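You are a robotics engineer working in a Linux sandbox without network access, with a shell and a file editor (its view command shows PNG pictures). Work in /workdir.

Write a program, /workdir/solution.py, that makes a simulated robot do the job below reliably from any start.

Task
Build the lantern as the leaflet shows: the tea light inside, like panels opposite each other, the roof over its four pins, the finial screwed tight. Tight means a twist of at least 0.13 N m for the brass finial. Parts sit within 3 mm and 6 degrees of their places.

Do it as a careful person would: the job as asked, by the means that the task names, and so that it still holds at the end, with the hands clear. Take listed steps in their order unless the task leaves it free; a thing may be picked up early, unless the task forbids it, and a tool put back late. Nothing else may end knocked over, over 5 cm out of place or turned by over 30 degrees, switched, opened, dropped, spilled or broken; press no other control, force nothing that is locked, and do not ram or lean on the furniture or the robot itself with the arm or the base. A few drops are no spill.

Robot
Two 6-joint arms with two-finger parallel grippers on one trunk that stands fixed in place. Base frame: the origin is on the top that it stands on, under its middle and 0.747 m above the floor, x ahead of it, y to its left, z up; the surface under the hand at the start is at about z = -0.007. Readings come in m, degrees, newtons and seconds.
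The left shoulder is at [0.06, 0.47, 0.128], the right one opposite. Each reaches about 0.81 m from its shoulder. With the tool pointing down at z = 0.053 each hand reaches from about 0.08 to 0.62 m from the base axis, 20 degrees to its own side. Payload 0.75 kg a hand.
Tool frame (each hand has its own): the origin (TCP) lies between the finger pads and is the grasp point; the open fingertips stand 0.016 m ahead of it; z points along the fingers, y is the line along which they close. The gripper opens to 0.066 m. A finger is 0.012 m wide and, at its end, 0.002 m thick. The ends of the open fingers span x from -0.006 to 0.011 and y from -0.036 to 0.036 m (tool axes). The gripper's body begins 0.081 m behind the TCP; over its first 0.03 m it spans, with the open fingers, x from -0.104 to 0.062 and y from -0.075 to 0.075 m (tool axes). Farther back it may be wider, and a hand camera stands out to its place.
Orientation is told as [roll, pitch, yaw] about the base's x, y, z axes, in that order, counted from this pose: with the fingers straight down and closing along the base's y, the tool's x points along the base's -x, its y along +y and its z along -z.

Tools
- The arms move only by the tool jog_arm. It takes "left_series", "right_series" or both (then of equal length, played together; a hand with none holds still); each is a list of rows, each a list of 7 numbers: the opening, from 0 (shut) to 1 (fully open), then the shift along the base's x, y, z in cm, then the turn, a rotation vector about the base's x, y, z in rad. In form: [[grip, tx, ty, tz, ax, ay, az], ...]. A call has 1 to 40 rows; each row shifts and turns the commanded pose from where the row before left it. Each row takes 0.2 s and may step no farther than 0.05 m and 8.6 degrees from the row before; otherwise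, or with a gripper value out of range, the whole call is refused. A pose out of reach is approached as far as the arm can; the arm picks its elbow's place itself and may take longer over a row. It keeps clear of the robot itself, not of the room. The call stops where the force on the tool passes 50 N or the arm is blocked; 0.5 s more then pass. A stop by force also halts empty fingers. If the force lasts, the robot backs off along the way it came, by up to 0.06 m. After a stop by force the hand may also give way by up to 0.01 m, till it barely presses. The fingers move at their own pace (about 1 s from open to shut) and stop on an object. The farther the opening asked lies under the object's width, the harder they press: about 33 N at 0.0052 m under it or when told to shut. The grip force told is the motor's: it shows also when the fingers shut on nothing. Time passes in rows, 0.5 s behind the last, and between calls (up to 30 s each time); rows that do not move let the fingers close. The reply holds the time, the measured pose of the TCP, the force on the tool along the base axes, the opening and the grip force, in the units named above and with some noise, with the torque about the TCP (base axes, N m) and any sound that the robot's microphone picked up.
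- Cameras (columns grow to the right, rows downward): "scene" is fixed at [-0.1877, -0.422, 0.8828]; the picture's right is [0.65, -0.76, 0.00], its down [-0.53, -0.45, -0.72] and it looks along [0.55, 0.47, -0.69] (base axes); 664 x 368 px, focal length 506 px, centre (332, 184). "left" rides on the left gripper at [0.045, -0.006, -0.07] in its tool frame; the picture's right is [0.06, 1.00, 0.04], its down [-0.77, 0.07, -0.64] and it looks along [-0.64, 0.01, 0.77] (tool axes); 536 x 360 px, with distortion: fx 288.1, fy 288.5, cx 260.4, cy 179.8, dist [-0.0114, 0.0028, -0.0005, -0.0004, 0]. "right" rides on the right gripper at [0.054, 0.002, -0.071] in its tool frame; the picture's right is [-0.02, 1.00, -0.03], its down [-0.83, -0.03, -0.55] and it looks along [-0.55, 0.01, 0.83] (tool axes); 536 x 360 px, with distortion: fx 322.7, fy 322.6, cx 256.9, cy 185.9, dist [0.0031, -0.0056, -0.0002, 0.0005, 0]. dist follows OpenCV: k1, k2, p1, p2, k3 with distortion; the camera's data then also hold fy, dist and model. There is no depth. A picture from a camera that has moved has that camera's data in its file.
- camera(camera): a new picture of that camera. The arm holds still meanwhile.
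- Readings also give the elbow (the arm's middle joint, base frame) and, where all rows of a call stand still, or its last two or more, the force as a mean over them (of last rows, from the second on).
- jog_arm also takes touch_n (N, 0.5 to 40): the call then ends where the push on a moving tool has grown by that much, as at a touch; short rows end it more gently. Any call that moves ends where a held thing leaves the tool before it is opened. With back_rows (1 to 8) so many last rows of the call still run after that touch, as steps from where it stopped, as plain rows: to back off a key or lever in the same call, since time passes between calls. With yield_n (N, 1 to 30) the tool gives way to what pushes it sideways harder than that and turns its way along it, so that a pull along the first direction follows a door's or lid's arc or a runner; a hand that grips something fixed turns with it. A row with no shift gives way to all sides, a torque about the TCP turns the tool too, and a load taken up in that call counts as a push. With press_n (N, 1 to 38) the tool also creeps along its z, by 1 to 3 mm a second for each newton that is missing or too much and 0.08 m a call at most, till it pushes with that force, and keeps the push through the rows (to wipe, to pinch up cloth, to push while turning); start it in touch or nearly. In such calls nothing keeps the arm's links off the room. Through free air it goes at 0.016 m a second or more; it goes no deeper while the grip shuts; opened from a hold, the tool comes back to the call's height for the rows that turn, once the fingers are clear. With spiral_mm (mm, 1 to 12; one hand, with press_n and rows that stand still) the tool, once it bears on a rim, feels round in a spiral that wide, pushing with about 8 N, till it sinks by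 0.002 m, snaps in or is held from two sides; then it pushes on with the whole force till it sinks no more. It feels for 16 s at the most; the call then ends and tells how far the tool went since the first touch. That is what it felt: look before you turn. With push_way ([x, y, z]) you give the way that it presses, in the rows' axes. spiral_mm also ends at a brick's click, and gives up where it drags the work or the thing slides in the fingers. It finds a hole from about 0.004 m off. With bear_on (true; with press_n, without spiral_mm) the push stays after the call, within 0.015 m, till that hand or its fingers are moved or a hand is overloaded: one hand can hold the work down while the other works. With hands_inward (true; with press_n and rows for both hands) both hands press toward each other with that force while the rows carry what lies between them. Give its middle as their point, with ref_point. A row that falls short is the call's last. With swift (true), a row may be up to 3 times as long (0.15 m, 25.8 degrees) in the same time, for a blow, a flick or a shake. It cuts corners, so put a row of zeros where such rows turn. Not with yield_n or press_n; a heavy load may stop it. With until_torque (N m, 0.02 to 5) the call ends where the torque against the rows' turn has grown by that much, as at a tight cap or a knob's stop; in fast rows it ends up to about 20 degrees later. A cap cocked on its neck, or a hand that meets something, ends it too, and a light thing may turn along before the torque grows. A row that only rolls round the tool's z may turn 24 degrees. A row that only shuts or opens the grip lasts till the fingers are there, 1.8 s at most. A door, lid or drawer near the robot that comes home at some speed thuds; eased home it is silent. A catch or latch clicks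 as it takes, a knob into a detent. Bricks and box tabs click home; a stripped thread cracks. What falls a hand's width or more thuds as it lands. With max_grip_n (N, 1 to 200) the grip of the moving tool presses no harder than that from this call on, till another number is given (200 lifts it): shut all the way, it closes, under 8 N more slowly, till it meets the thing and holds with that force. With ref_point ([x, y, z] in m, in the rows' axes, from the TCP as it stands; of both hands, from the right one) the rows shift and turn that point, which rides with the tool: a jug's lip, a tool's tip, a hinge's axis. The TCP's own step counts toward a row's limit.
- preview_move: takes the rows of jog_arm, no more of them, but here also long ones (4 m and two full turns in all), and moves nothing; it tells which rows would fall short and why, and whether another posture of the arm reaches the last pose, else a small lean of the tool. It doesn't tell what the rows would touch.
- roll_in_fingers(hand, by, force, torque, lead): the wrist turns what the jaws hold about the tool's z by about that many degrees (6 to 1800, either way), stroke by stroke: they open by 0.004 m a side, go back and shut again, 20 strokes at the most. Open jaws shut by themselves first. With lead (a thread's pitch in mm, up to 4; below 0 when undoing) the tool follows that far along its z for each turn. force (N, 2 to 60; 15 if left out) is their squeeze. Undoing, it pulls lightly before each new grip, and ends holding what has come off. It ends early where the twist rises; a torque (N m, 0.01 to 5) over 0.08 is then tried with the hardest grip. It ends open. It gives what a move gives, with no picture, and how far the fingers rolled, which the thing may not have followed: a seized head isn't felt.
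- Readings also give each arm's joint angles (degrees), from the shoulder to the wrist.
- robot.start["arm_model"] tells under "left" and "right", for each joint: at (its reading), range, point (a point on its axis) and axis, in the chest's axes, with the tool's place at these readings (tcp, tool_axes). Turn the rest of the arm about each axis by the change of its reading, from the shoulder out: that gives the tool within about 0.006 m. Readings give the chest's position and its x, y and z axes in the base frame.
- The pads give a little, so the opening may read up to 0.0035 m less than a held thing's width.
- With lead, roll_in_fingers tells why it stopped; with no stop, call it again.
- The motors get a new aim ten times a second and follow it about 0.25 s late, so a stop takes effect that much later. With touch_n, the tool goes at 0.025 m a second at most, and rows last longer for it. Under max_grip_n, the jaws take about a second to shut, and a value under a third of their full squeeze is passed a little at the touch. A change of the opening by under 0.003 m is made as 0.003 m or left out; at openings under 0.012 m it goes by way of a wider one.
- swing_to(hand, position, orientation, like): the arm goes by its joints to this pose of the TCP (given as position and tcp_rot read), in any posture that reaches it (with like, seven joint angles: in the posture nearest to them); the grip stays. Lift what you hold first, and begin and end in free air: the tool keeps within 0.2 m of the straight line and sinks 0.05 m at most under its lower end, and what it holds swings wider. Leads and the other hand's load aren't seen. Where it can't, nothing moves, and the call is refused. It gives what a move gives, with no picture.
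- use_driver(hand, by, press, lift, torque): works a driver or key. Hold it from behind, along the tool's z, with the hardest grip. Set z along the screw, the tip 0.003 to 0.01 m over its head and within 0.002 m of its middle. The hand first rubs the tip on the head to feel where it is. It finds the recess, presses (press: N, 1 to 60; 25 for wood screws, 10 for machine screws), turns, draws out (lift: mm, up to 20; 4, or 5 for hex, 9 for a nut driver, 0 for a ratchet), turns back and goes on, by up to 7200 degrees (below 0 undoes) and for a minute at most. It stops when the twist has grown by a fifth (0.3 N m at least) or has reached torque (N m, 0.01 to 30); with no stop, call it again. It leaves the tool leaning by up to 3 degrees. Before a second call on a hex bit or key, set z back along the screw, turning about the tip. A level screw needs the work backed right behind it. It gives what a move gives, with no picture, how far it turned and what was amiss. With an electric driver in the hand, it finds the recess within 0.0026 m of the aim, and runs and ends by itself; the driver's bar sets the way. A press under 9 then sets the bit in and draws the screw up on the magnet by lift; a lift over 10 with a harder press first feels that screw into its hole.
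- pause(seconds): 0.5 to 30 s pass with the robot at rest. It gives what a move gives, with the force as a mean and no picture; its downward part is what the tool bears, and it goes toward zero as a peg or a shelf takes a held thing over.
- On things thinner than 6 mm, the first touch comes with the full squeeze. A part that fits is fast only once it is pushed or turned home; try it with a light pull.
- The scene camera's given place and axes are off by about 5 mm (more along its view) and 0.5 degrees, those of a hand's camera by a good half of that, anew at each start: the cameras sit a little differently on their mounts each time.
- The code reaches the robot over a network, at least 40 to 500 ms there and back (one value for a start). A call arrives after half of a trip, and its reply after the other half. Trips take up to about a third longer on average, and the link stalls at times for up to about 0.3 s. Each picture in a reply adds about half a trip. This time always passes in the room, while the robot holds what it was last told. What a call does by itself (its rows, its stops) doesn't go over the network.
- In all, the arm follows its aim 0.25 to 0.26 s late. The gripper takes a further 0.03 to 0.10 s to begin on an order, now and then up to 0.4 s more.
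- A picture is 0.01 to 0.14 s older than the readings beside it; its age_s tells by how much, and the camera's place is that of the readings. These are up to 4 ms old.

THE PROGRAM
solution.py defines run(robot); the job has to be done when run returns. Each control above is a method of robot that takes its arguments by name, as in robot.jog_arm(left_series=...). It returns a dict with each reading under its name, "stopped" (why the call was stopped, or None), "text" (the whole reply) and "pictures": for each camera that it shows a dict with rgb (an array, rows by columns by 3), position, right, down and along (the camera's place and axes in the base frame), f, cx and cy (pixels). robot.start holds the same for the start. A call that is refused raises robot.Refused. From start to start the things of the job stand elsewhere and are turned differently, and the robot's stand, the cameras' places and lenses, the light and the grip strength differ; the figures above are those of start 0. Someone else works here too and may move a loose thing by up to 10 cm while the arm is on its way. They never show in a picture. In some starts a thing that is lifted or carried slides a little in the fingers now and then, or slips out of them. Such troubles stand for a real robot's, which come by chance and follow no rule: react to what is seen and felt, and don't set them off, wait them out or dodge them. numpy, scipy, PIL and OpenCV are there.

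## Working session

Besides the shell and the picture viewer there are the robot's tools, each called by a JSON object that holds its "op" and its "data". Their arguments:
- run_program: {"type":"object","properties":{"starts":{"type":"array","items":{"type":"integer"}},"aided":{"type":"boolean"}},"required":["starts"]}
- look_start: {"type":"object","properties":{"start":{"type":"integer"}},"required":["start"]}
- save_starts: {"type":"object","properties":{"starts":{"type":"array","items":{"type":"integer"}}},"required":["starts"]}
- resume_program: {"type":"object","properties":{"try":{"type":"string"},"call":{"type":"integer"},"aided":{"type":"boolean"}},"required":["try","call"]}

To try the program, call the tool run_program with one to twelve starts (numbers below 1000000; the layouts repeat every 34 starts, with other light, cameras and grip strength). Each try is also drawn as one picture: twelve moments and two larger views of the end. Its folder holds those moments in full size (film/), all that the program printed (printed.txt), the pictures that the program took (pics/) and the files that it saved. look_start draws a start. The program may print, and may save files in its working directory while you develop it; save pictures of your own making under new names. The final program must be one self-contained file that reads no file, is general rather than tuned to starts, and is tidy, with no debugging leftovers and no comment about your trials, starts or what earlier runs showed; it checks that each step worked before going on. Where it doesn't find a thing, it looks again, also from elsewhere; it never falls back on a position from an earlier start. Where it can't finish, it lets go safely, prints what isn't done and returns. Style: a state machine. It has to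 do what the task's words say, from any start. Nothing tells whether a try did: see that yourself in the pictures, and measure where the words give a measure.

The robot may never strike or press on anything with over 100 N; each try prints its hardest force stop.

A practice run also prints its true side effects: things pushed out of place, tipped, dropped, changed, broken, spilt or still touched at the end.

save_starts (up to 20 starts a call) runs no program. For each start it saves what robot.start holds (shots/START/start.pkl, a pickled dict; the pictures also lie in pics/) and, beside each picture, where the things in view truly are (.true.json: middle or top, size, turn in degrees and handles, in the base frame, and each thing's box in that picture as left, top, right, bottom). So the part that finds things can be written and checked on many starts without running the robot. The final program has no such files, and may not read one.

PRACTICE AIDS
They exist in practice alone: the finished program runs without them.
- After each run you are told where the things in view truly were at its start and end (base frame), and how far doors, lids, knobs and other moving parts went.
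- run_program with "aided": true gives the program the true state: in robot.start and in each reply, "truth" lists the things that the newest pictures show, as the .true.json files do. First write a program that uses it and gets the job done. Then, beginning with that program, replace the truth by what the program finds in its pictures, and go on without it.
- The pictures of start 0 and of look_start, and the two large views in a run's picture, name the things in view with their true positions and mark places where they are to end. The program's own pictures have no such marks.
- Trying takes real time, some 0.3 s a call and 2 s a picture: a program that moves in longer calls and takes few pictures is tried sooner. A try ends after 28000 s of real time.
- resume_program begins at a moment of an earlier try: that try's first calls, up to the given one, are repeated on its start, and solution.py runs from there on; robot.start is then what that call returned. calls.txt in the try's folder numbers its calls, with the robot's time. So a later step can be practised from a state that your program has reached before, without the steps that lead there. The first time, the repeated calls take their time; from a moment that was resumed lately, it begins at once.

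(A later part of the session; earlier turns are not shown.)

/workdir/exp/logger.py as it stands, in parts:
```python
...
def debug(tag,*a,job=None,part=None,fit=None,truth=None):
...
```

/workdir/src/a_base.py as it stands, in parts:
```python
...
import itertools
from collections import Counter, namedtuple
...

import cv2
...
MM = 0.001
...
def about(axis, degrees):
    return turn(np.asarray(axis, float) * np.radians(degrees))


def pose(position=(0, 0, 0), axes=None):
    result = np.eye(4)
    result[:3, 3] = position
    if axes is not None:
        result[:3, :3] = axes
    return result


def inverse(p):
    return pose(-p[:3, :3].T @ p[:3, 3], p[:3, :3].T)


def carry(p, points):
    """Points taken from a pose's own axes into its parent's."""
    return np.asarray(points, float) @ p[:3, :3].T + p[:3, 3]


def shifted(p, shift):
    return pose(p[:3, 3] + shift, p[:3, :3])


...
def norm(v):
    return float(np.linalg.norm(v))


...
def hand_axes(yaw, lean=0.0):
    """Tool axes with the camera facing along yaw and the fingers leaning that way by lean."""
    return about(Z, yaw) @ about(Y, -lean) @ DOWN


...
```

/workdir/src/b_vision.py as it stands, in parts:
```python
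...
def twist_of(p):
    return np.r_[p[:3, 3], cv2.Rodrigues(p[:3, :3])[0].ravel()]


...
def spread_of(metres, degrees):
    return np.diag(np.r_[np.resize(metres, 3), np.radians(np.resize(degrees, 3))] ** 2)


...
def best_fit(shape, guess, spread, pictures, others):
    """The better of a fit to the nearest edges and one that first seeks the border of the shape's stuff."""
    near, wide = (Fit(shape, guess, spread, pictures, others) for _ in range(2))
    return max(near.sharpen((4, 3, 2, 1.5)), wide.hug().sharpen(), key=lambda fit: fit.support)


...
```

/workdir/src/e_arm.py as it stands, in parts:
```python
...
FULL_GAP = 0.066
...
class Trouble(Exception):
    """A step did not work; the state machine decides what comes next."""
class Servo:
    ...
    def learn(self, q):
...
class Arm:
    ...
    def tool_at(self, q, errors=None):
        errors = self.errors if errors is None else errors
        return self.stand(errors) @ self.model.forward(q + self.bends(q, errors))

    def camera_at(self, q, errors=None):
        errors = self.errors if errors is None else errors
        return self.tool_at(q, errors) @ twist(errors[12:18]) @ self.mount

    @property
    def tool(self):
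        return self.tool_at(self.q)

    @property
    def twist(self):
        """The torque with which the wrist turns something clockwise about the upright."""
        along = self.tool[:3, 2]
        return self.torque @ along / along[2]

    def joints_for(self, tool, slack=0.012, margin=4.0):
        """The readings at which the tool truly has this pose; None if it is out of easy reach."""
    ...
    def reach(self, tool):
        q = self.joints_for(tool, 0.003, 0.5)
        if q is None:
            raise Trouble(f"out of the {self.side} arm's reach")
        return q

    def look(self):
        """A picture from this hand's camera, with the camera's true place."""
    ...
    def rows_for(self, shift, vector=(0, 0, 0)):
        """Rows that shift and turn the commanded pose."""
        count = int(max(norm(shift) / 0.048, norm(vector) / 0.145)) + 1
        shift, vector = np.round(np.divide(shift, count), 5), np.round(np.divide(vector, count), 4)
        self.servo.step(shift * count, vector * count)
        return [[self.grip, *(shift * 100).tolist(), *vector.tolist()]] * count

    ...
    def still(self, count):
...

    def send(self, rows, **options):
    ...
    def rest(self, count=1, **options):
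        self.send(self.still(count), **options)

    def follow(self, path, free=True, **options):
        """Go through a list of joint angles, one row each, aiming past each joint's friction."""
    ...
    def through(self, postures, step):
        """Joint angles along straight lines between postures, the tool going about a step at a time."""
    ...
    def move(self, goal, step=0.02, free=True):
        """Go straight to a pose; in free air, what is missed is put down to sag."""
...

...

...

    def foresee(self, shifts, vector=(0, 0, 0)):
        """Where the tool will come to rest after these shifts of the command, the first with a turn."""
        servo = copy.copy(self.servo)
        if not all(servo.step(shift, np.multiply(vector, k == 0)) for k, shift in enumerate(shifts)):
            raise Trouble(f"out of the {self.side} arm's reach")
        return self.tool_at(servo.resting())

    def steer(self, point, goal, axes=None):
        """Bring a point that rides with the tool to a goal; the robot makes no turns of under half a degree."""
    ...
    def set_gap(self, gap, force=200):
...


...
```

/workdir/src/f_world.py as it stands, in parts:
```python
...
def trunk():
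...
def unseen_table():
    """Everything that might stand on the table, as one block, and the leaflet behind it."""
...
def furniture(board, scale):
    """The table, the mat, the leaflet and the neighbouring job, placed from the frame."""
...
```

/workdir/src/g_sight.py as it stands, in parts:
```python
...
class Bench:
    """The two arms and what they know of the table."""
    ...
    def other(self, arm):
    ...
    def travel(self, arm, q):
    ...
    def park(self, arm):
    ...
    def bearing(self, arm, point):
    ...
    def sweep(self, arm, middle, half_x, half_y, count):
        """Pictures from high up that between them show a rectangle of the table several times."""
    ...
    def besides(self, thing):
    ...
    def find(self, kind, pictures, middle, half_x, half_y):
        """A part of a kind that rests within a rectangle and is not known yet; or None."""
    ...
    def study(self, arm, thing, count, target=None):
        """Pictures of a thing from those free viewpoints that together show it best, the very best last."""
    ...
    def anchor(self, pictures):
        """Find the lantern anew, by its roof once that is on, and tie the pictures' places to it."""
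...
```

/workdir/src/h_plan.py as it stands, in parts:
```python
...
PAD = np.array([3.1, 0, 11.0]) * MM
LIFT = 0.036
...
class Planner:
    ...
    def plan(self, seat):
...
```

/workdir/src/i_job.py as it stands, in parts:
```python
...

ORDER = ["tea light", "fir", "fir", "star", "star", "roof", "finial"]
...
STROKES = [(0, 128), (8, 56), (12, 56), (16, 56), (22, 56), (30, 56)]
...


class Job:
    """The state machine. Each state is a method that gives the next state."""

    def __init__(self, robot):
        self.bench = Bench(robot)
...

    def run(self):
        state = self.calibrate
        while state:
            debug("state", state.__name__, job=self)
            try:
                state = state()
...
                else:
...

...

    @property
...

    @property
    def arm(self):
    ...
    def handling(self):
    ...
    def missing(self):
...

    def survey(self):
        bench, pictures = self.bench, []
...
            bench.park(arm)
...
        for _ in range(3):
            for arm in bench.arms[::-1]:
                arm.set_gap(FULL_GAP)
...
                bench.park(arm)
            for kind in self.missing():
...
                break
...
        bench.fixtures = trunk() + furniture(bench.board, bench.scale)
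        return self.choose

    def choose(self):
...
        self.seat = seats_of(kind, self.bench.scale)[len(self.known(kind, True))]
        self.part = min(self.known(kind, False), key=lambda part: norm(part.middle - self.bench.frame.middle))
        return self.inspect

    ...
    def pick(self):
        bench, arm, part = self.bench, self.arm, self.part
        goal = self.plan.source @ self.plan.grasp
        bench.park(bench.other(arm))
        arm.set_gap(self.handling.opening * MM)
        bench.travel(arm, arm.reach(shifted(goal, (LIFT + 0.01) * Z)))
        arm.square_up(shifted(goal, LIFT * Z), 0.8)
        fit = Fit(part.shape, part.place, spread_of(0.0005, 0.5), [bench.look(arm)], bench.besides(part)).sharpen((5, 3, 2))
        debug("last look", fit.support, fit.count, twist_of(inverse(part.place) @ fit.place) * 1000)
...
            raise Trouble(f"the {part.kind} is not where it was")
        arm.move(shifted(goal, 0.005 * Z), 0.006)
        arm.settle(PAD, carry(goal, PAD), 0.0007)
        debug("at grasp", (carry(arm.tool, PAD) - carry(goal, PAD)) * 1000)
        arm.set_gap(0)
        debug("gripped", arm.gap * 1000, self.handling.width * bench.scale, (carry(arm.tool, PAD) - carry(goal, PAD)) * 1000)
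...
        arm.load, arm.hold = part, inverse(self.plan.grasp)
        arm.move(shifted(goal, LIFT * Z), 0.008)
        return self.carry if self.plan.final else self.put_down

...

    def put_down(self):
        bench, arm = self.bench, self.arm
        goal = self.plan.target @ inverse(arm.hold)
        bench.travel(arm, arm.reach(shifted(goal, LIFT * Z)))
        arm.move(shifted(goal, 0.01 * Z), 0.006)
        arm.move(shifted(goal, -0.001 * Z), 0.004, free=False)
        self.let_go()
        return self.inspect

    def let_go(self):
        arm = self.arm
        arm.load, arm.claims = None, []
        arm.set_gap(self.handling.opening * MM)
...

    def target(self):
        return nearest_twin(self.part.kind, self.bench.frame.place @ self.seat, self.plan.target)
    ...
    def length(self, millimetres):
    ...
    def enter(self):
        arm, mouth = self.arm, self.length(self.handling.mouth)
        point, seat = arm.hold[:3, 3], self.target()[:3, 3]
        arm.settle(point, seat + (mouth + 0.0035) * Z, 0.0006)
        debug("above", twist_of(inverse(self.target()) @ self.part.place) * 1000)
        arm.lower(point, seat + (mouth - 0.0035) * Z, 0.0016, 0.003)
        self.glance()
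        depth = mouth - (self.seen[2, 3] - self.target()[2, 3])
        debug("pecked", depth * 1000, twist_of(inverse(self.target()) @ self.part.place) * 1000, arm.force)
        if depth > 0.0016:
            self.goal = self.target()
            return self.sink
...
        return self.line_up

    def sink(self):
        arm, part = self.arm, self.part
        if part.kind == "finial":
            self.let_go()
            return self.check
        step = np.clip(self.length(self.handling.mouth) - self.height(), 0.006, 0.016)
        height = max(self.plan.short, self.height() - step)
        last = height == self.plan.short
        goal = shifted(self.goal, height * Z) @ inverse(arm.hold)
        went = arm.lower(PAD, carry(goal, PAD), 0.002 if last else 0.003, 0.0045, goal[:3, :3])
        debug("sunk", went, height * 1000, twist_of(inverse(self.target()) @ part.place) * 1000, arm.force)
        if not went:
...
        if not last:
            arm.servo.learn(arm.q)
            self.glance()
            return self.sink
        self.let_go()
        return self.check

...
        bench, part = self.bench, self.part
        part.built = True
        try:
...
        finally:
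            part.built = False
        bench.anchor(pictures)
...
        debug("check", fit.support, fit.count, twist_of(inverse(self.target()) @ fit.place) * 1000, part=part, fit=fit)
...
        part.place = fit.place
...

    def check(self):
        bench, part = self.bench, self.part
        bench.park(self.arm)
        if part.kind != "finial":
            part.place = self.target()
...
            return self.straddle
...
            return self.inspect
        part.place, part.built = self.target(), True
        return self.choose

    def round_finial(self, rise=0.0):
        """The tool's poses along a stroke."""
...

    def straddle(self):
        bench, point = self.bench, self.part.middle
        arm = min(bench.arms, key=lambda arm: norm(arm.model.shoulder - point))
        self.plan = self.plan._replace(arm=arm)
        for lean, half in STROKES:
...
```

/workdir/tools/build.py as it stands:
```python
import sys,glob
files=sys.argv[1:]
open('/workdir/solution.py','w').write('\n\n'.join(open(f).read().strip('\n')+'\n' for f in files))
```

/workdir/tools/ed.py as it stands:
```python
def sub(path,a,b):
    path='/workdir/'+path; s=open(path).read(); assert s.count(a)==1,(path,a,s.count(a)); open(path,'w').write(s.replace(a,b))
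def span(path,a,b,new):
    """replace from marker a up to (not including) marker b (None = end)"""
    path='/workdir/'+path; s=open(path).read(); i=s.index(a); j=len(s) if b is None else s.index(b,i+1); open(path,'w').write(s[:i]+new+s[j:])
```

```bash
cd /workdir && python3 - <<'EOF'
import sys; sys.path.insert(0,'tools')
from ed import *
F='src/i_job.py'
span(F,'ORDER = ','    @property\n    def arm','''ORDER = ["tea light", "fir", "fir", "star", "star", "roof", "finial"]
PATIENCE = 8
SPINDLE = np.array([1.0, 0, 11.0]) * MM
STROKES = [(0, 128), (8, 56), (12, 56), (16, 56), (22, 56), (30, 56)]
TIGHT = 0.26


class Job:
    """The state machine. Each state is a method that gives the next state."""

    def __init__(self, robot):
        self.bench = Bench(robot)
        self.part = self.seat = self.plan = self.goal = self.stroke = None
        self.tight = False
        self.counts = Counter()

    def run(self):
        state = self.calibrate
        while state:
            debug("state", state.__name__, job=self)
            try:
                state = state()
            except (Trouble, self.bench.robot.Refused) as trouble:
                debug("TROUBLE", state.__name__, trouble)
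                print(f"{state.__name__}: {trouble}")
                if self.count("setback") > PATIENCE:
                    state = self.finish
                else:
                    state = self.regroup if self.bench.frame else self.calibrate

    def count(self, event):
        """How often this has now happened in the present step of the leaflet."""
        self.counts[event, min(self.done, len(ORDER) - 1)] += 1
        return self.counts[event, min(self.done, len(ORDER) - 1)]

    @property
    def done(self):
        return sum(part.built for part in self.bench.parts[1:])

''')
span(F,'    def survey(self)','    def choose','''    def survey(self):
        bench, pictures = self.bench, []
        for arm in bench.arms:
            bench.park(arm)
        bench.parts, bench.fixtures = [part for part in bench.parts if part.built], trunk() + unseen_table()
        for _ in range(3):
            for arm in bench.arms[::-1]:
                arm.set_gap(FULL_GAP)
                pictures += bench.sweep(arm, carry(bench.board, (-0.02, 0.21 * arm.sign, 0)), 0.2, 0.21, 7)
                bench.park(arm)
            for kind in self.missing():
                bench.find(kind, pictures, bench.board[:3, 3] - 0.04 * X, 0.24, 0.48)
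            if not self.missing():
                break
        if ORDER[self.done] not in [part.kind for part in bench.parts if not part.built]:
            raise Trouble(f"the {ORDER[self.done]} is nowhere to be seen")
        bench.fixtures = trunk() + furniture(bench.board, bench.scale)
        return self.choose

''')
span(F,'    def choose(self)','        self.seat =','''    def choose(self):
        kind = ORDER[self.done]
''')
sub(F,'''        arm.move(shifted(goal, 0.005 * Z), 0.006)
''','''        if fit.support < 0.4 and fit.count > 40:
            raise Trouble(f"the {part.kind} is not where it was")
        arm.move(shifted(goal, 0.005 * Z), 0.006)
''')
sub(F,'''        arm.load, arm.hold = part, inverse(self.plan.grasp)
''','''        if not self.grips(arm):
            raise Trouble(f"the fingers missed the {part.kind}")
        arm.load, arm.hold = part, inverse(self.plan.grasp)
''')
sub(F,'''    def put_down(self):''','''    def grips(self, arm):
        width = self.length(self.handling.width)
        return max(0.3 * width, width - 0.0055) < arm.gap < width + 0.002

    def put_down(self):''')
sub(F,'''        self.setbacks["enter"] += 1
        if self.setbacks["enter"] > 12:
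            raise Trouble("no way in")
''','''        if self.count("peck") % 5 == 0:
            raise Trouble(f"the {self.part.kind} finds no way in")
''')
sub(F,'''raise Trouble("jam")''','''raise Trouble(f"the {part.kind} sticks")''')
span(F,'    def check(self)','\n\ndef run','''    def examine(self, arm):
        """Where the part that was let go has come to rest."""
        bench, part = self.bench, self.part
        part.built = True
        try:
            pictures = bench.study(arm, part, 2)
        finally:
            part.built = False
        bench.anchor(pictures)
        fit = max((best_fit(part.shape, shifted(part.place, rise * Z), spread_of(0.003, 4), pictures, bench.besides(part))
                   for rise in np.arange(0, self.plan.short + 0.007, 0.006)), key=lambda fit: fit.support)
        debug("check", fit.support, fit.count, twist_of(inverse(self.target()) @ fit.place) * 1000, part=part, fit=fit)
        if fit.support < 0.5:
            raise Trouble(f"the {part.kind} is not at its place")
        part.place = fit.place
        return norm((part.place - self.target())[:2, 3]), self.height(), np.degrees(norm(part.place[:2, 2]))

    def check(self):
        bench, part = self.bench, self.part
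        bench.park(self.arm)
        if part.kind != "finial":
            part.place = self.target()
        aside, height, tilt = self.examine(bench.other(self.arm))
        if part.kind == "finial" and aside < 0.0025 and tilt < 8:
            part.place, part.built = shifted(self.target(), height * Z), True
            return self.straddle
        if aside > 0.0025 or height > 0.002 or tilt > 3:
            return self.inspect
        part.place, part.built = self.target(), True
        return self.choose

    def round_finial(self, rise=0.0):
        """The tool's poses along a stroke."""
        height = max(self.height() + 0.0065, 0.0097) + rise
        return [pose(self.target()[:3, 3] + height * Z, axes) @ pose(-SPINDLE) for axes in self.stroke]

    def straddle(self):
        bench, point = self.bench, self.part.middle
        arm = min(bench.arms, key=lambda arm: norm(arm.model.shoulder - point))
        self.plan = self.plan._replace(arm=arm)
        for lean, half in STROKES:
            self.stroke = [hand_axes(bench.bearing(arm, point) + spin, lean) for spin in range(half, -half - 1, -8)]
            if all(arm.joints_for(tool, 0.014) is not None for tool in self.round_finial()):
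                break
        debug("strokes", arm.side, lean, half)
        bench.park(bench.other(arm))
        arm.set_gap(FULL_GAP)
        tools = self.round_finial(0.012)
        bench.travel(arm, arm.reach(tools[len(tools) // 2]))
        arm.set_gap(self.handling.opening * MM)
        return self.wind_back

    def swing_round(self, index):
        """Take the open hand round the finial to a pose of the stroke, and see where the finial is."""
        bench, arm, part = self.bench, self.arm, self.part
        pictures = [bench.look(arm)]
        path = [arm.reach(tool) for tool in self.round_finial(0.007)]
        first = int(cdist([arm.q], path).argmin())
        arm.follow(arm.through([arm.q, *(path[k] for k in range(first, index, 1 if index > first else -1)), path[index]], 0.046))
        pictures.append(bench.look(arm))
        bench.anchor(pictures)
        fit = best_fit(part.shape, part.place, spread_of((0.0002, 0.0002, 0.001), 0.2), pictures, bench.besides(part))
        debug("finial", fit.support, fit.count, twist_of(inverse(self.target()) @ fit.place) * 1000, part=part, fit=fit)
        if fit.support > 0.45:
            part.place = shifted(self.target(), (fit.place[2, 3] - self.target()[2, 3]) * Z)

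    def grip_finial(self, index, point, force):
        arm, tool = self.arm, self.round_finial()[index]
        goal = carry(tool, SPINDLE)
        arm.steer(point, goal + 0.002 * Z, tool[:3, :3])
        arm.servo.learn(arm.q)
        arm.steer(point, np.minimum(goal, [9, 9, carry(arm.tool, point)[2] - 0.0005]))
        arm.set_gap(0, force)
        debug("grip", (carry(arm.tool, point) - goal) * 1000, arm.gap * 1000, arm.twist, truth=arm)
        if not self.grips(arm):
            raise Trouble("the fingers missed the finial")

    def wind_back(self):
        self.swing_round(0)
        return self.screw

    def screw(self):
        arm, tools = self.arm, self.round_finial()
        self.grip_finial(0, SPINDLE, 15)
        path = [arm.reach(shifted(tool, -(0.001 + 0.001 * k / 30) * Z)) for k, tool in enumerate(tools)]
        arm.follow(path[1:], False, until_torque=0.06)
        debug("turned", (carry(arm.tool, SPINDLE) - carry(tools[0], SPINDLE)) * 1000, arm.twist, bool(arm.stopped), truth=arm)
        stiff = arm.stopped or arm.twist > 0.12
        arm.set_gap(self.handling.opening * MM)
        if self.count("stroke") % (500 // len(tools)) == 0:
            raise Trouble("the finial turns without end")
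        return self.tighten if stiff and self.height() < 0.0045 else self.wind_back

    def tighten(self):
        arm, first = self.arm, len(self.stroke) // 2 - 3
        self.swing_round(first)
        self.grip_finial(first, PAD, 200)
        for _ in range(18):
            arm.spin(PAD, -3)
            twists = [arm.twist]
            while np.mean(twists) > TIGHT and len(twists) < 4:
                arm.rest()
                twists.append(arm.twist)
            debug("twist", np.array(twists) * 100, truth=arm)
            self.tight = np.mean(twists) > TIGHT
            if self.tight:
                arm.spin(PAD, 1)
                self.let_go()
                return self.verify
        arm.set_gap(self.handling.opening * MM)
        if self.count("tighten") % 6 == 0:
            raise Trouble("the finial does not come tight")
        return self.tighten if twists[0] > 0.1 else self.wind_back

    def verify(self):
        self.bench.park(self.arm)
        height = self.examine(self.bench.other(self.arm))[1]
        if height > 0.0025:
            self.tight = False
            raise Trouble("the finial is stiff, but not down on the roof")
        self.part.built = True
        return self.finish

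    def regroup(self):
        """After a setback: get clear, and go on with what is still in the hand or else look round anew."""
        bench = self.bench
        for arm in bench.arms:
            arm.claims = []
            arm.rest()
        if self.plan and self.arm.load and self.grips(self.arm):
            if self.plan.final and norm((self.part.place - self.target())[:2, 3]) < 0.02:
                self.arm.rise(self.length(self.handling.entry) - self.height())
            return self.carry if self.plan.final else self.put_down
        if self.plan and self.arm.gap < 0.9 * FULL_GAP:
            self.let_go()
        if self.part and self.part.kind == "finial" and self.plan and norm(self.part.middle - self.target()[:3, 3]) < 0.04:
            return self.check
        return self.survey

    def finish(self):
        for step in (self.put_back, *(partial(self.bench.park, arm) for arm in self.bench.arms)):
            try:
                step()
            except (Trouble, self.bench.robot.Refused) as trouble:
                print(f"finish: {trouble}")
        undone = [f"the {kind} is not in its place" for kind in ORDER[self.done:]] + ["the finial is not tight"] * (not self.tight)
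        print("Not done: " + "; ".join(undone) + "." if undone else "The lantern is built.")

    def put_back(self):
        if self.plan and self.arm.load:
            self.arm.rise(LIFT)
            self.plan = self.plan._replace(target=self.plan.source)
            self.put_down()
''')
sub(F,'''        arm.move(shifted(arm.tool, LIFT * Z), 0.008)

    def target''','''        arm.rise(LIFT)

    def target''')
sub('src/a_base.py','from collections import Counter, namedtuple\n','from collections import Counter, namedtuple\nfrom functools import partial\n')
sub('src/e_arm.py','''    def foresee(self''','''    def rise(self, height):
        """Go straight up by a height, or as far as the arm reaches."""
        for rise in np.arange(height, 0.002, -0.004):
            if self.joints_for(shifted(self.tool, rise * Z), 0.004, 1) is not None:
                return self.move(shifted(self.tool, rise * Z), 0.008)

    def spin(self, point, degrees):
        """Turn a little about the upright through a point that rides with the tool."""
        lever = self.tool[:3, :3] @ point
        upright = self.servo.command[:3, :3] @ self.tool[2, :3]
        self.send(self.rows_for(lever - about(Z, degrees) @ lever, np.radians(degrees) * upright) + self.still(1))

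    def foresee(self''')
EOF
python3 tools/build.py src/*.py exp/logger.py
```

```text
(no output)
```

{"op": "run_program", "data": {"starts": [0,1,2,4,5,6,8,10], "aided": true}}

```text
start 0: the program ran to its end; ended at 1021 s after 570 calls; force stops 0; side effects: none; picture: runs/029_start0/film.png
truly, at the start (base frame, m): battery tea light middle [0.287, -0.042, 0.02], turned -29.0 degrees; fir panel middle [0.333, 0.231, 0.05], turned 86.0 degrees; fir panel middle [0.461, 0.222, 0.05], turned 86.0 degrees; star panel middle [0.342, 0.363, 0.05], turned 86.0 degrees; star panel middle [0.454, 0.357, 0.05], turned 83.0 degrees; lantern roof middle [0.412, -0.237, 0.023], turned 171.0 degrees; brass finial middle [0.257, 0.086, 0.015], turned 39.0 degrees; beeswax candle middle [0.381, -0.416, 0.048], turned -148.0 degrees; beeswax candle middle [0.458, -0.515, 0.048], turned -61.0 degrees; beeswax candle middle [0.479, -0.398, 0.048], turned -134.0 degrees; brass candle cup middle [0.353, -0.481, 0.019], turned -64.0 degrees; beeswax candle middle [0.463, -0.591, 0.048], turned -70.0 degrees; advent ring middle [0.32, -0.738, 0.017], turned -94.0 degrees; advent board middle [0.32, -0.739, 0.006], turned -94.0 degrees; advent leaflet middle [0.583, -0.756, 0.125], turned -94.0 degrees; lantern frame middle [0.375, 0.055, 0.064], turned -94.0 degrees
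truly, at the end (base frame, m): battery tea light middle [0.377, 0.054, 0.036], turned -37.0 degrees; fir panel middle [0.423, 0.05, 0.066], turned -94.0 degrees; fir panel middle [0.329, 0.057, 0.066], turned 86.0 degrees; star panel middle [0.342, 0.363, 0.05], turned 86.0 degrees; star panel middle [0.455, 0.356, 0.05], turned 83.0 degrees; lantern roof middle [0.412, -0.237, 0.023], turned 171.0 degrees; brass finial middle [0.26, 0.084, 0.015], turned -39.0 degrees; beeswax candle middle [0.381, -0.416, 0.048], turned -148.0 degrees; brass candle cup middle [0.286, -0.491, 0.019], turned -63.0 degrees; brass candle cup middle [0.353, -0.481, 0.019], turned -64.0 degrees; brass candle cup middle [0.229, -0.563, 0.019], turned -120.0 degrees; brass candle cup middle [0.32, -0.572, 0.019], turned -85.0 degrees; beeswax candle middle [0.479, -0.398, 0.048], turned -134.0 degrees; beeswax candle middle [0.458, -0.515, 0.048], turned -61.0 degrees; beeswax candle middle [0.463, -0.591, 0.048], turned -70.0 degrees; advent ring middle [0.32, -0.738, 0.017], turned -94.0 degrees
enter: the star is not in the hand
measure: the star is not in the hand
measure: the star is not in the hand
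measure: the star is not in the hand
measure: the star is not in the hand
enter: the star finds no way in
enter: the star finds no way in
enter: the star finds no way in
enter: the star finds no way in
Not done: the star is not in its place; the star is not in its place; the roof is not in its place; the finial is not in its place; the finial is not tight.

start 1: the program ran to its end; ended at 731 s after 344 calls; force stops 0; side effects: lantern star is still touched; picture: runs/029_start1/film.png
truly, at the start (base frame, m): battery tea light middle [0.276, -0.294, 0.022], turned 76.0 degrees; fir panel middle [0.468, 0.31, 0.052], turned -93.0 degrees; fir panel middle [0.441, 0.177, 0.052], turned 83.0 degrees; star panel middle [0.343, 0.317, 0.052], turned 87.0 degrees; star panel middle [0.336, 0.188, 0.052], turned 87.0 degrees; lantern roof middle [0.426, -0.22, 0.025], turned 13.0 degrees; brass finial middle [0.269, 0.069, 0.017], turned 11.0 degrees; lantern frame middle [0.379, 0.017, 0.065], turned -93.0 degrees; lantern board middle [0.379, 0.017, 0.006], turned -93.0 degrees; lantern leaflet middle [0.649, 0.038, 0.128], turned -96.0 degrees; brass candle cup middle [0.256, -0.441, 0.022], turned -60.0 degrees
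truly, at the end (base frame, m): battery tea light middle [0.39, 0.015, 0.052], turned 101.0 degrees; fir panel middle [0.353, 0.016, 0.093], turned 87.0 degrees; fir panel middle [0.442, 0.011, 0.068], turned 87.0 degrees; star panel middle [0.344, 0.317, 0.052], turned 87.0 degrees; star panel middle [0.4, -0.045, 0.155], turned 9.0 degrees; lantern roof middle [0.426, -0.22, 0.025], turned 13.0 degrees; brass finial middle [0.271, 0.066, 0.017], turned -65.0 degrees; lantern frame middle [0.397, 0.014, 0.079], turned -93.0 degrees; lantern board middle [0.38, 0.017, 0.006], turned -93.0 degrees; brass candle cup middle [0.256, -0.441, 0.022], turned -60.0 degrees; beeswax candle middle [0.381, -0.483, 0.05], turned -124.0 degrees; brass candle cup middle [0.321, -0.453, 0.022], turned -74.0 degrees; brass candle cup middle [0.269, -0.508, 0.022], turned -97.0 degrees; lantern leaflet middle [0.649, 0.038, 0.128], turned -96.0 degrees; beeswax candle middle [0.435, -0.497, 0.05], turned -104.0 degrees; beeswax candle middle [0.39, -0.584, 0.05], turned -141.0 degrees
sink: the star is not in the hand
measure: the star is not in the hand
measure: the star is not in the hand
measure: the star is not in the hand
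measure: the star is not in the hand
line_up: out of the left arm's reach
line_up: out of the left arm's reach
carry: out of the left arm's reach
carry: out of the left arm's reach
finish: no free way for the left arm
finish: no free way for the left arm
Not done: the star is not in its place; the star is not in its place; the roof is not in its place; the finial is not in its place; the finial is not tight.

start 2: the program ran to its end; ended at 909 s after 562 calls; force stops 0; side effects: none; picture: runs/029_start2/film.png
truly, at the start (base frame, m): battery tea light middle [0.327, -0.169, 0.022], turned 174.0 degrees; fir panel middle [0.404, 0.375, 0.052], turned 85.0 degrees; fir panel middle [0.374, 0.239, 0.052], turned 97.0 degrees; star panel middle [0.258, 0.373, 0.052], turned 92.0 degrees; star panel middle [0.286, 0.236, 0.052], turned 87.0 degrees; lantern roof middle [0.462, -0.25, 0.025], turned -8.0 degrees; brass finial middle [0.155, -0.055, 0.008], turned -179.0 degrees; lantern frame middle [0.32, 0.071, 0.065], turned -88.0 degrees; lantern board middle [0.32, 0.071, 0.005], turned -88.0 degrees; lantern leaflet middle [0.596, 0.105, 0.127], turned -88.0 degrees; beeswax candle middle [0.09, -0.21, 0.004], turned 97.0 degrees; brass candle cup middle [0.271, -0.456, 0.02], turned -169.0 degrees; brass candle cup middle [0.233, -0.452, 0.019], turned -79.0 degrees; beeswax candle middle [0.353, -0.475, 0.012], turned 123.0 degrees
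truly, at the end (base frame, m): battery tea light middle [0.323, 0.051, 0.037], turned -171.0 degrees; fir panel middle [0.307, 0.061, 0.047], turned 110.0 degrees; fir panel middle [0.37, 0.054, 0.068], turned 92.0 degrees; star panel middle [0.26, 0.353, 0.052], turned 92.0 degrees; star panel middle [0.288, 0.213, 0.052], turned 88.0 degrees; lantern roof middle [0.467, -0.27, 0.025], turned -8.0 degrees; brass finial middle [0.155, -0.055, 0.008], turned -178.0 degrees; brass candle cup middle [0.271, -0.456, 0.02], turned -169.0 degrees; brass candle cup middle [0.233, -0.452, 0.019], turned -79.0 degrees; beeswax candle middle [0.353, -0.475, 0.012], turned 123.0 degrees; beeswax candle middle [0.333, -0.513, 0.012], turned -87.0 degrees; brass candle cup middle [0.238, -0.537, 0.019], turned -89.0 degrees; brass candle cup middle [0.334, -0.544, 0.02], turned -48.0 degrees; beeswax candle middle [0.36, -0.564, 0.012], turned -79.0 degrees; beeswax candle middle [0.09, -0.21, 0.004], turned 97.0 degrees; advent ring middle [0.33, -0.732, 0.018], turned -86.0 degrees
measure: the fir is not in the hand
measure: the fir is not in the hand
measure: the fir is not in the hand
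measure: the fir is not in the hand
sink: out of the left arm's reach
sink: out of the left arm's reach
line_up: the fir is not in the hand
carry: out of the left arm's reach
carry: out of the left arm's reach
Not done: the fir is not in its place; the star is not in its place; the star is not in its place; the roof is not in its place; the finial is not in its place; the finial is not tight.

start 4: the program ran to its end; ended at 629 s after 321 calls; force stops 0; side effects: none; picture: runs/029_start4/film.png
truly, at the start (base frame, m): battery tea light middle [0.298, -0.133, 0.026], turned -148.0 degrees; fir panel middle [0.306, 0.166, 0.055], turned 88.0 degrees; fir panel middle [0.428, 0.162, 0.055], turned 88.0 degrees; star panel middle [0.431, 0.289, 0.055], turned -92.0 degrees; lantern roof middle [0.401, -0.235, 0.029], turned 36.0 degrees; brass finial middle [0.164, -0.127, 0.013], turned -128.0 degrees; lantern frame middle [0.353, 0.0, 0.068], turned -92.0 degrees; lantern board middle [0.353, 0.0, 0.01], turned -92.0 degrees; lantern leaflet middle [0.616, -0.014, 0.133], turned -92.0 degrees
truly, at the end (base frame, m): battery tea light middle [0.354, 0.0, 0.041], turned -119.0 degrees; fir panel middle [0.399, -0.002, 0.07], turned 89.0 degrees; star panel middle [0.428, 0.29, 0.055], turned -92.0 degrees; star panel middle [0.291, 0.298, 0.055], turned -95.0 degrees; lantern roof middle [0.401, -0.235, 0.029], turned 36.0 degrees; brass finial middle [0.164, -0.127, 0.013], turned -128.0 degrees; brass candle cup middle [0.222, -0.499, 0.024], turned -40.0 degrees; brass candle cup middle [0.314, -0.504, 0.024], turned -53.0 degrees; beeswax candle middle [0.374, -0.528, 0.052], turned -81.0 degrees; beeswax candle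 middle [0.44, -0.503, 0.052], turned -120.0 degrees; beeswax candle middle [0.4, -0.58, 0.052], turned -93.0 degrees; brass candle cup middle [0.341, -0.586, 0.024], turned -45.0 degrees; brass candle cup middle [0.211, -0.592, 0.024], turned -64.0 degrees; beeswax candle middle [0.399, -0.632, 0.052], turned -92.0 degrees
sink: the star is not in the hand
measure: the star is not in the hand
measure: the star is not in the hand
measure: the star is not in the hand
carry: out of the left arm's reach
carry: out of the left arm's reach
carry: out of the left arm's reach
carry: out of the left arm's reach
carry: out of the left arm's reach
Not done: the star is not in its place; the star is not in its place; the roof is not in its place; the finial is not in its place; the finial is not tight.

start 5: the program ran to its end; ended at 380 s after 220 calls; force stops 0; side effects: none; picture: runs/029_start5/film.png
truly, at the start (base frame, m): battery tea light middle [0.274, -0.194, 0.021], turned 117.0 degrees; fir panel middle [0.397, 0.284, 0.051], turned 95.0 degrees; fir panel middle [0.409, 0.153, 0.051], turned 95.0 degrees; star panel middle [0.251, 0.259, 0.051], turned 89.0 degrees; star panel middle [0.283, 0.141, 0.051], turned 95.0 degrees; lantern roof middle [0.441, -0.304, 0.024], turned -37.0 degrees; brass finial middle [0.218, 0.077, 0.016], turned 159.0 degrees; lantern frame middle [0.352, -0.024, 0.064], turned -85.0 degrees; lantern board middle [0.352, -0.024, 0.004], turned -85.0 degrees; lantern leaflet middle [0.621, 0.015, 0.127], turned -84.0 degrees; beeswax candle middle [0.446, -0.45, 0.048], turned -67.0 degrees; beeswax candle middle [0.45, -0.511, 0.048], turned -41.0 degrees
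truly, at the end (base frame, m): battery tea light middle [0.353, -0.027, 0.036], turned 157.0 degrees; fir panel middle [0.398, 0.282, 0.051], turned 95.0 degrees; fir panel middle [0.408, 0.169, 0.058], turned 96.0 degrees; star panel middle [0.252, 0.257, 0.051], turned 89.0 degrees; star panel middle [0.284, 0.14, 0.051], turned 95.0 degrees; lantern roof middle [0.441, -0.305, 0.024], turned -37.0 degrees; brass finial middle [0.219, 0.079, 0.016], turned 83.0 degrees; beeswax candle middle [0.446, -0.45, 0.048], turned -67.0 degrees; brass candle cup middle [0.351, -0.549, 0.019], turned -52.0 degrees; brass candle cup middle [0.275, -0.578, 0.019], turned -63.0 degrees; beeswax candle middle [0.45, -0.511, 0.048], turned -41.0 degrees; beeswax candle middle [0.459, -0.57, 0.048], turned -122.0 degrees; brass candle cup middle [0.296, -0.65, 0.019], turned -44.0 degrees; brass candle cup middle [0.369, -0.638, 0.019], turned -115.0 degrees; beeswax candle middle [0.475, -0.682, 0.048], turned -79.0 degrees
sink: the fir sticks
measure: out of the left arm's reach
carry: out of the left arm's reach
carry: out of the left arm's reach
carry: out of the left arm's reach
carry: out of the left arm's reach
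carry: out of the left arm's reach
carry: out of the left arm's reach
carry: out of the left arm's reach
Not done: the fir is not in its place; the fir is not in its place; the star is not in its place; the star is not in its place; the roof is not in its place; the finial is not in its place; the finial is not tight.

start 6: the program ran to its end; ended at 712 s after 411 calls; force stops 0; side effects: none; picture: runs/029_start6/film.png
truly, at the start (base frame, m): battery tea light middle [0.288, -0.18, 0.024], turned 56.0 degrees; fir panel middle [0.408, 0.308, 0.055], turned 91.0 degrees; fir panel middle [0.278, 0.306, 0.055], turned -89.0 degrees; star panel middle [0.383, 0.162, 0.055], turned -88.0 degrees; star panel middle [0.28, 0.172, 0.055], turned 91.0 degrees; lantern roof middle [0.447, -0.333, 0.027], turned 145.0 degrees; brass finial middle [0.255, -0.272, 0.019], turned 140.0 degrees; lantern frame middle [0.338, -0.002, 0.068], turned -89.0 degrees; lantern board middle [0.338, -0.002, 0.007], turned -89.0 degrees; lantern leaflet middle [0.607, 0.017, 0.129], turned -91.0 degrees; beeswax candle middle [0.435, -0.463, 0.049], turned -99.0 degrees; brass candle cup middle [0.327, -0.473, 0.021], turned -122.0 degrees; beeswax candle middle [0.386, -0.491, 0.049], turned -86.0 degrees
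truly, at the end (base frame, m): battery tea light middle [0.338, -0.003, 0.04], turned 93.0 degrees; fir panel middle [0.29, -0.004, 0.071], turned 91.0 degrees; fir panel middle [0.386, -0.002, 0.071], turned -89.0 degrees; star panel middle [0.383, 0.16, 0.055], turned -88.0 degrees; star panel middle [0.28, 0.172, 0.055], turned 91.0 degrees; lantern roof middle [0.447, -0.333, 0.027], turned 145.0 degrees; brass finial middle [0.253, -0.274, 0.019], turned -130.0 degrees; beeswax candle middle [0.386, -0.491, 0.049], turned -86.0 degrees; brass candle cup middle [0.327, -0.473, 0.021], turned -122.0 degrees; beeswax candle middle [0.435, -0.463, 0.049], turned -99.0 degrees; brass candle cup middle [0.267, -0.567, 0.021], turned -49.0 degrees; brass candle cup middle [0.339, -0.566, 0.021], turned -43.0 degrees; beeswax candle middle [0.48, -0.538, 0.049], turned -73.0 degrees; brass candle cup middle [0.281, -0.646, 0.021], turned -60.0 degrees; beeswax candle middle [0.439, -0.62, 0.049], turned -88.0 degrees
measure: the star is not in the hand
measure: the star is not in the hand
measure: the star is not in the hand
measure: the star is not in the hand
sink: the star sticks
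sink: the star sticks
line_up: the star is not in the hand
carry: out of the left arm's reach
carry: out of the left arm's reach
Not done: the star is not in its place; the star is not in its place; the roof is not in its place; the finial is not in its place; the finial is not tight.

start 8: the program ran to its end; ended at 1259 s after 643 calls; force stops 0; side effects: none; picture: runs/029_start8/film.png
truly, at the start (base frame, m): battery tea light middle [0.246, -0.062, 0.017], turned -10.0 degrees; fir panel middle [0.347, 0.327, 0.045], turned 95.0 degrees; fir panel middle [0.348, 0.213, 0.045], turned 97.0 degrees; star panel middle [0.233, 0.312, 0.045], turned 91.0 degrees; star panel middle [0.228, 0.199, 0.045], turned 97.0 degrees; lantern roof middle [0.31, -0.218, 0.019], turned 109.0 degrees; brass finial middle [0.139, -0.099, 0.004], turned -14.0 degrees; lantern frame middle [0.297, 0.044, 0.058], turned -83.0 degrees; lantern board middle [0.297, 0.044, 0.001], turned -83.0 degrees; lantern leaflet middle [0.566, 0.02, 0.124], turned -87.0 degrees; beeswax candle middle [0.414, -0.411, 0.043], turned -76.0 degrees
truly, at the end (base frame, m): battery tea light middle [0.3, 0.043, 0.031], turned -18.0 degrees; fir panel middle [0.256, 0.038, 0.06], turned 97.0 degrees; fir panel middle [0.343, 0.049, 0.06], turned 97.0 degrees; star panel middle [0.234, 0.312, 0.045], turned 91.0 degrees; star panel middle [0.233, 0.199, 0.045], turned 97.0 degrees; lantern roof middle [0.311, -0.219, 0.019], turned 109.0 degrees; brass finial middle [0.139, -0.099, 0.004], turned -14.0 degrees; beeswax candle middle [0.414, -0.411, 0.043], turned -76.0 degrees; brass candle cup middle [0.337, -0.478, 0.014], turned -81.0 degrees; beeswax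 candle middle [0.423, -0.463, 0.043], turned -69.0 degrees; brass candle cup middle [0.301, -0.531, 0.014], turned -101.0 degrees; beeswax candle middle [0.433, -0.514, 0.043], turned -71.0 degrees; beeswax candle middle [0.441, -0.566, 0.043], turned -78.0 degrees; brass candle cup middle [0.282, -0.619, 0.014], turned -114.0 degrees; brass candle cup middle [0.38, -0.597, 0.014], turned -34.0 degrees; advent ring middle [0.4, -0.749, 0.013], turned -82.0 degrees
sink: the star is not in the hand
measure: the star is not in the hand
measure: the star is not in the hand
measure: the star is not in the hand
enter: the star finds no way in
enter: the star finds no way in
enter: the star finds no way in
enter: the star finds no way in
enter: the star finds no way in
Not done: the star is not in its place; the star is not in its place; the roof is not in its place; the finial is not in its place; the finial is not tight.

start 10: the program ran to its end; ended at 968 s after 506 calls; force stops 0; side effects: none; picture: runs/029_start10/film.png
truly, at the start (base frame, m): battery tea light middle [0.276, -0.167, 0.023], turned -163.0 degrees; fir panel middle [0.316, 0.394, 0.052], turned 78.0 degrees; fir panel middle [0.282, 0.278, 0.052], turned -85.0 degrees; star panel middle [0.395, 0.42, 0.052], turned 94.0 degrees; star panel middle [0.404, 0.284, 0.052], turned -87.0 degrees; lantern roof middle [0.424, -0.197, 0.026], turned -76.0 degrees; brass finial middle [0.212, 0.114, 0.018], turned -142.0 degrees; beeswax candle middle [0.427, -0.458, 0.05], turned -101.0 degrees; beeswax candle middle [0.427, -0.51, 0.05], turned -100.0 degrees; beeswax candle middle [0.427, -0.405, 0.051], turned -94.0 degrees; beeswax candle middle [0.427, -0.353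, 0.051], turned -84.0 degrees; advent ring middle [0.353, -0.686, 0.02], turned -91.0 degrees; advent board middle [0.348, -0.688, 0.011], turned -90.0 degrees; advent leaflet middle [0.612, -0.676, 0.13], turned -90.0 degrees; lantern frame middle [0.348, 0.119, 0.064], turned -90.0 degrees; lantern board middle [0.348, 0.119, 0.007], turned -90.0 degrees
truly, at the end (base frame, m): battery tea light middle [0.376, 0.132, 0.043], turned 165.0 degrees; fir panel middle [0.342, 0.201, 0.055], turned 49.0 degrees; fir panel middle [0.411, 0.105, 0.071], turned -124.0 degrees; star panel middle [0.4, 0.416, 0.052], turned 94.0 degrees; star panel middle [0.409, 0.28, 0.052], turned -87.0 degrees; lantern roof middle [0.428, -0.201, 0.026], turned -76.0 degrees; brass finial middle [0.217, 0.109, 0.018], turned -52.0 degrees; brass candle cup middle [0.286, -0.405, 0.022], turned -98.0 degrees; brass candle cup middle [0.337, -0.408, 0.022], turned -88.0 degrees; brass candle cup middle [0.294, -0.489, 0.022], turned -95.0 degrees; brass candle cup middle [0.344, -0.494, 0.021], turned -91.0 degrees; beeswax candle middle [0.429, -0.406, 0.051], turned -106.0 degrees; beeswax candle middle [0.428, -0.458, 0.051], turned -103.0 degrees; beeswax candle middle [0.428, -0.353, 0.051], turned -82.0 degrees; beeswax candle middle [0.428, -0.511, 0.051], turned -103.0 degrees; advent board middle [0.348, -0.688, 0.011], turned -90.0 degrees
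sink: the tea light sticks
check: the fir is not at its place
sink: the fir is not in the hand
measure: the fir is not in the hand
sink: the fir sticks
sink: the fir sticks
sink: the fir sticks
carry: out of the left arm's reach
carry: out of the left arm's reach
carry: out of the left arm's reach
Not done: the fir is not in its place; the star is not in its place; the star is not in its place; the roof is not in its place; the finial is not in its place; the finial is not tight.
```

```bash
cd /workdir; cat > tools/first.sh <<'EOF'
#!/bin/bash
# first.sh N runs...: N lines before the first TROUBLE
n=$1; shift
for d in "$@"; do echo "== $d"; grep -v '^anchor' /workdir/runs/$d/debug.txt | grep -m1 -B$n TROUBLE | cut -c1-130; done
EOF
chmod +x tools/first.sh; tools/first.sh 16 029_start0 029_start4 029_start5 029_start8
```

```text
== 029_start0
state choose fir call 242 t 479
state inspect star call 242 t 479
inspect 0.87 771 [-0.0 0.2 -0.1 -0.4 -0.4 2.7]
state pick star call 250 t 496
last look 0.76 103 [0.0 -0.0 0.2 -0.2 -0.8 -1.4]
at grasp [-0.0 0.0 0.6]
gripped 2.70 3.82 [-0.0 0.3 0.5]
state carry star call 258 t 516
state measure star call 260 t 527
hold 0.91 598 [0.2 0.3 -0.7 -1.4 -1.3 3.0]
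state line_up star call 269 t 562
squared [-1.1 -0.7 113.6 0.5 0.8 1.8]
hold 0.72 201 [0.3 -0.0 -0.2 -0.6 -3.2 0.4]
state enter star call 272 t 565
above [0.5 -0.8 103.9 -3.3 -2.3 -3.7]
hold 0.26 206 [4.2 -0.0 -0.3 -0.0 -1.9 0.2]
TROUBLE enter the star is not in the hand
== 029_start4
last look 0.82 117 [0.1 0.0 0.2 -0.1 -2.5 3.4]
at grasp [0.3 -0.3 -0.2]
gripped 2.70 3.63 [0.4 -0.1 -0.4]
state carry star call 254 t 486
state measure star call 255 t 494
hold 0.92 694 [-0.5 -0.3 -1.0 2.0 1.4 2.6]
state line_up star call 262 t 512
squared [-0.1 -1.8 108.9 -7.2 0.7 -1.9]
hold 0.92 247 [-0.0 0.0 -0.0 0.5 -0.0 0.5]
state enter star call 264 t 514
above [-0.9 1.2 93.9 12.0 9.4 0.8]
hold 0.65 239 [-0.1 -0.1 -0.5 -0.1 0.1 0.6]
pecked 3.46 [0.2 0.2 91.2 10.9 8.4 -2.4] [4.2 -13.9 3.4]
state sink star call 270 t 519
sunk True 85.16 [-0.2 0.1 76.8 15.7 7.4 -2.0] [6.2 -18.0 2.7]
hold 0.32 219 [0.5 -0.2 -6.6 -0.5 -6.5 0.8]
TROUBLE sink the star is not in the hand
== 029_start5
hold 0.84 236 [-1.4 -0.2 -1.0 -0.5 3.6 0.9]
moved 1.81 0.42
state sink fir call 163 t 302
sunk True 81.04 [-1.6 0.5 80.1 3.0 9.8 -0.9] [11.7 -12.7 3.2]
hold 0.83 224 [0.3 -0.1 -0.3 -0.4 -1.7 0.8]
state sink fir call 165 t 304
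sunk True 64.11 [0.4 -0.2 64.6 0.3 -0.6 -1.7] [10.6 -10.7 2.1]
hold 0.80 205 [0.3 0.1 -0.2 0.2 -4.2 0.1]
state sink fir call 167 t 306
sunk True 48.58 [-1.0 1.0 45.6 1.3 -2.0 -4.4] [9.3 -11.5 2.1]
hold 0.88 178 [0.7 -0.0 -0.4 -0.1 -6.5 0.4]
state sink fir call 169 t 307
sunk True 29.64 [0.6 1.6 30.5 9.0 -12.4 0.2] [7.3 -5.7 1.4]
hold 0.91 160 [0.4 -0.1 -0.3 -1.0 -3.3 -0.1]
state sink fir call 171 t 309
sunk False 14.48 [0.7 1.5 18.4 0.2 0.3 -1.8] [1.9 -3.2 3.1]
TROUBLE sink the fir sticks
== 029_start8
state line_up star call 272 t 628
squared [-0.7 0.2 102.3 -3.2 -1.6 0.7]
hold 0.91 249 [-0.1 0.0 0.1 -0.1 2.9 0.5]
state enter star call 274 t 631
above [0.2 -0.1 96.6 -8.2 -2.2 2.0]
hold 0.92 239 [0.0 0.1 0.2 -0.0 -0.9 0.4]
pecked 3.07 [-0.0 0.2 89.7 -10.8 -2.0 -3.1] [2.5 -5.6 4.4]
state sink star call 278 t 636
sunk True 83.71 [0.5 -0.4 82.8 -13.0 -5.2 -0.1] [3.7 -10.9 3.2]
hold 0.90 229 [-0.2 0.1 0.3 0.4 -1.4 0.4]
state sink star call 280 t 638
sunk True 72.54 [-0.4 -0.5 71.3 -13.5 -2.0 5.1] [5.6 -14.7 2.6]
hold 0.76 212 [-0.0 0.1 0.4 0.3 -3.2 0.7]
state sink star call 282 t 640
sunk True 55.32 [0.6 -0.7 53.2 -1.8 0.8 -2.3] [6.5 -13.7 2.9]
hold 0.25 189 [-0.6 -0.0 3.2 -0.1 -4.2 -0.0]
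TROUBLE sink the star is not in the hand
```

```bash
cd /workdir && cat tools/pics.py tools/track.py tools/calls.py; python3 tools/track.py 029_start0 'star panel' 270 280 | cut -c1-200;  python3 tools/calls.py 029_start0 270 280 | cut -c1-200
```

```text
"""pics.py run first last [scale]: the program's pictures between two call numbers, with fits drawn"""
exec(open('/workdir/tools/common.py').read())
L=load(sys.argv[1]); B,Ps=replay(L); num={}; c=0
for i,x in enumerate(L):
    c=x[1]['call'] if x[1].get('tag')=='resumed' else c+(x[0] not in('note','start')); num[i]=c
fits={}
for n,k,r in L:
    if n=='note' and 'fit' in k:
        for told,seen in k['fit']['seen']: fits.setdefault(told.tobytes(),[]).append((SHAPES[k['fit']['kind']].moved(np.eye(4),B.scale),seen,(255,255,0)))
Q=[P for P in Ps if int(sys.argv[2])<=num[P.index]<=int(sys.argv[3])]; k=float(sys.argv[4]) if len(sys.argv)>4 else 1
mont([draw(P,fits.get(P.told.tobytes(),[]),k) for P in Q],min(len(Q),int(1700/536/k)),'/workdir/view/a.png',1,[f'{num[P.index]} {P.arm.side}' for P in Q])
"""track.py run name first last: truth of the nearest such thing in the moving hand's axes"""
exec(open('/workdir/tools/common.py').read())
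L=load(sys.argv[1]); B,_=replay([x for x in L if x[0]!='camera']); c=0; np.set_printoptions(precision=1)
for n,k,r in L:
    c=k['call'] if k.get('tag')=='resumed' else c+(n not in('note','start'))
    if int(sys.argv[3])<=c<=int(sys.argv[4]) and n!='note':
        for a in B.arms:
            if a.side+'_series' in k or k.get('hand')==a.side:
                a.read(r); T=[t for t in r.get('truth',[]) if sys.argv[2] in t['name']]; F=[t for t in r.get('truth',[]) if 'lantern frame' in t['name'] or 'lantern board' in t['name']]
                if T and a.gap<.06:
                    t=min(T,key=lambda t:norm(t['centre']-a.tool[:3,3])); print(c,a.side[0],'t%.0f'%r['time'],(t['centre']-carry(a.tool,PAD))*1000,t['centre'][2],t['yaw'],t['tilt'],'gap %.1f'%(a.gap*1000),r[a.side+'_grasp_force'],[(f['centre'],f['tilt']) for f in F[:1]])
"""calls.py run first last [rows]"""
exec(open('/workdir/tools/common.py').read())
L=pickle.load(open(f'/workdir/runs/{sys.argv[1]}/log.pkl','rb')); c=0; np.set_printoptions(precision=1)
for n,k,r in L:
    c=k['call'] if k.get('tag')=='resumed' else c+(n not in('note','start'))
    if int(sys.argv[2])<=c<=int(sys.argv[3]):
        if n=='note': print('  #',k.get('line','')); continue
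        for s in('left','right'):
            if s+'_series' in k or k.get('hand')==s:
                R=np.array(k.get(s+'_series',[[0]*7]))
                print(c,s[0],len(R),'cmd',R[:,1:4].sum(0)*10,np.degrees(R[:,4:].sum(0)),'pos',np.array(r[s+'_position'])*1000,'F',r[s+'_wrist_force'],'T',r[s+'_wrist_torque'],'g %.1f'%(r[s+'_finger_gap']*1000),(r['stopped'] or '')[:60])
                if len(sys.argv)>4: print(np.c_[R[:,1:4]*10,np.degrees(R[:,4:])].round(1).tolist())
270 l t564 [-11.6  -2.3 -23.5] 0.191 176.0 0 gap 2.7 32.8 [([0.375, 0.055, 0.064], 0)]
271 l t565 [-12.1  -2.1 -23. ] 0.18 176.0 0 gap 2.7 33.1 [([0.375, 0.055, 0.064], 0)]
273 l t567 [-12.2  -2.3 -23. ] 0.166 175.0 0 gap 2.7 32.8 [([0.375, 0.055, 0.064], 0)]
274 l t568 [-11.7  -2.2 -23.7] 0.169 176.0 0 gap 2.7 32.9 [([0.375, 0.055, 0.064], 0)]
275 l t570 [-12.3  -2.2 -23.8] 0.167 176.0 0 gap 2.7 32.6 [([0.375, 0.055, 0.064], 0)]
276 l t570 [-12.4  -2.1 -23.3] 0.17 176.0 0 gap 2.7 32.6 [([0.375, 0.055, 0.064], 0)]
277 l t572 [-12.1  -2.8 -23.1] 0.161 176.0 0 gap 2.7 32.4 [([0.375, 0.055, 0.064], 0)]
279 l t573 [-12.1  -2.8 -23.1] 0.161 176.0 0 gap 2.7 33.4 [([0.375, 0.055, 0.064], 0)]
270 l 3 cmd [ 0.3 -0.4  9.4] [-0.5 -0.5 -0.4] pos [378.3   1.7 229.4] F [-0.5, 2.0, -4.6] T [-0.16, -0.09, -0.07] g 2.7 
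271 l 5 cmd [ -0.6  -0.3 -16.6] [ 0.6  0.5 -0. ] pos [377.8   1.4 217.8] F [6.8, -13.1, 3.9] T [0.17, 0.18, 0.09] g 2.7 
  # squared [-1.1 -0.7 113.6 0.5 0.8 1.8]
  # anchor 0.87 [614] [-0.1 0.1 -0.0 0.0 0.2 -0.0]
  # hold 0.72 201 [0.3 -0.0 -0.2 -0.6 -3.2 0.4]
  # state enter star call 272 t 565
273 l 4 cmd [  3.1   1.3 -11. ] [0. 0. 0.] pos [377.9   1.5 203.8] F [6.5, -14.8, 4.6] T [0.17, 0.15, 0.04] g 2.7 
274 l 2 cmd [ 1.5 -1.7  1.4] [0. 0. 0.] pos [379.4   1.4 207.6] F [-1.1, 3.5, -4.2] T [-0.16, -0.09, -0.06] g 2.7 
275 l 2 cmd [-3.5  1.1  0.2] [0. 0. 0.] pos [379.    2.4 205.6] F [8.0, -14.3, 3.5] T [0.09, 0.14, 0.07] g 2.7 
276 l 2 cmd [ 0.8 -2.7 -0.9] [0. 0. 0.] pos [379.1   1.4 208.2] F [-1.8, 3.7, -5.1] T [-0.15, -0.06, -0.13] g 2.7 
  # above [0.5 -0.8 103.9 -3.3 -2.3 -3.7]
277 l 3 cmd [-1.3  2.1 -6.6] [0. 0. 0.] pos [378.8   1.9 198.9] F [6.6, -14.5, 3.7] T [0.16, 0.14, 0.07] g 2.7 
  # anchor 0.86 [540] [0.1 -0.1 -0.0 0.1 0.3 -0.1]
  # hold 0.26 206 [4.2 -0.0 -0.3 -0.0 -1.9 0.2]
  # TROUBLE enter the star is not in the hand
  # state regroup star call 278 t 572
279 l 1 cmd [0. 0. 0.] [0. 0. 0.] pos [378.8   1.9 198.9] F [7.5, -13.5, 2.8] T [0.19, 0.17, 0.09] g 2.7 
280 r 1 cmd [0. 0. 0.] [0. 0. 0.] pos [415.9 -71.1 164.6] F [-7.6, -5.3, 0.3] T [-0.03, 0.01, 0.21] g 65.9 
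```

```bash
cd /workdir && rm -f view/*; python3 tools/pics.py 029_start0 272 278 1.5
```

```text
(no output)
```

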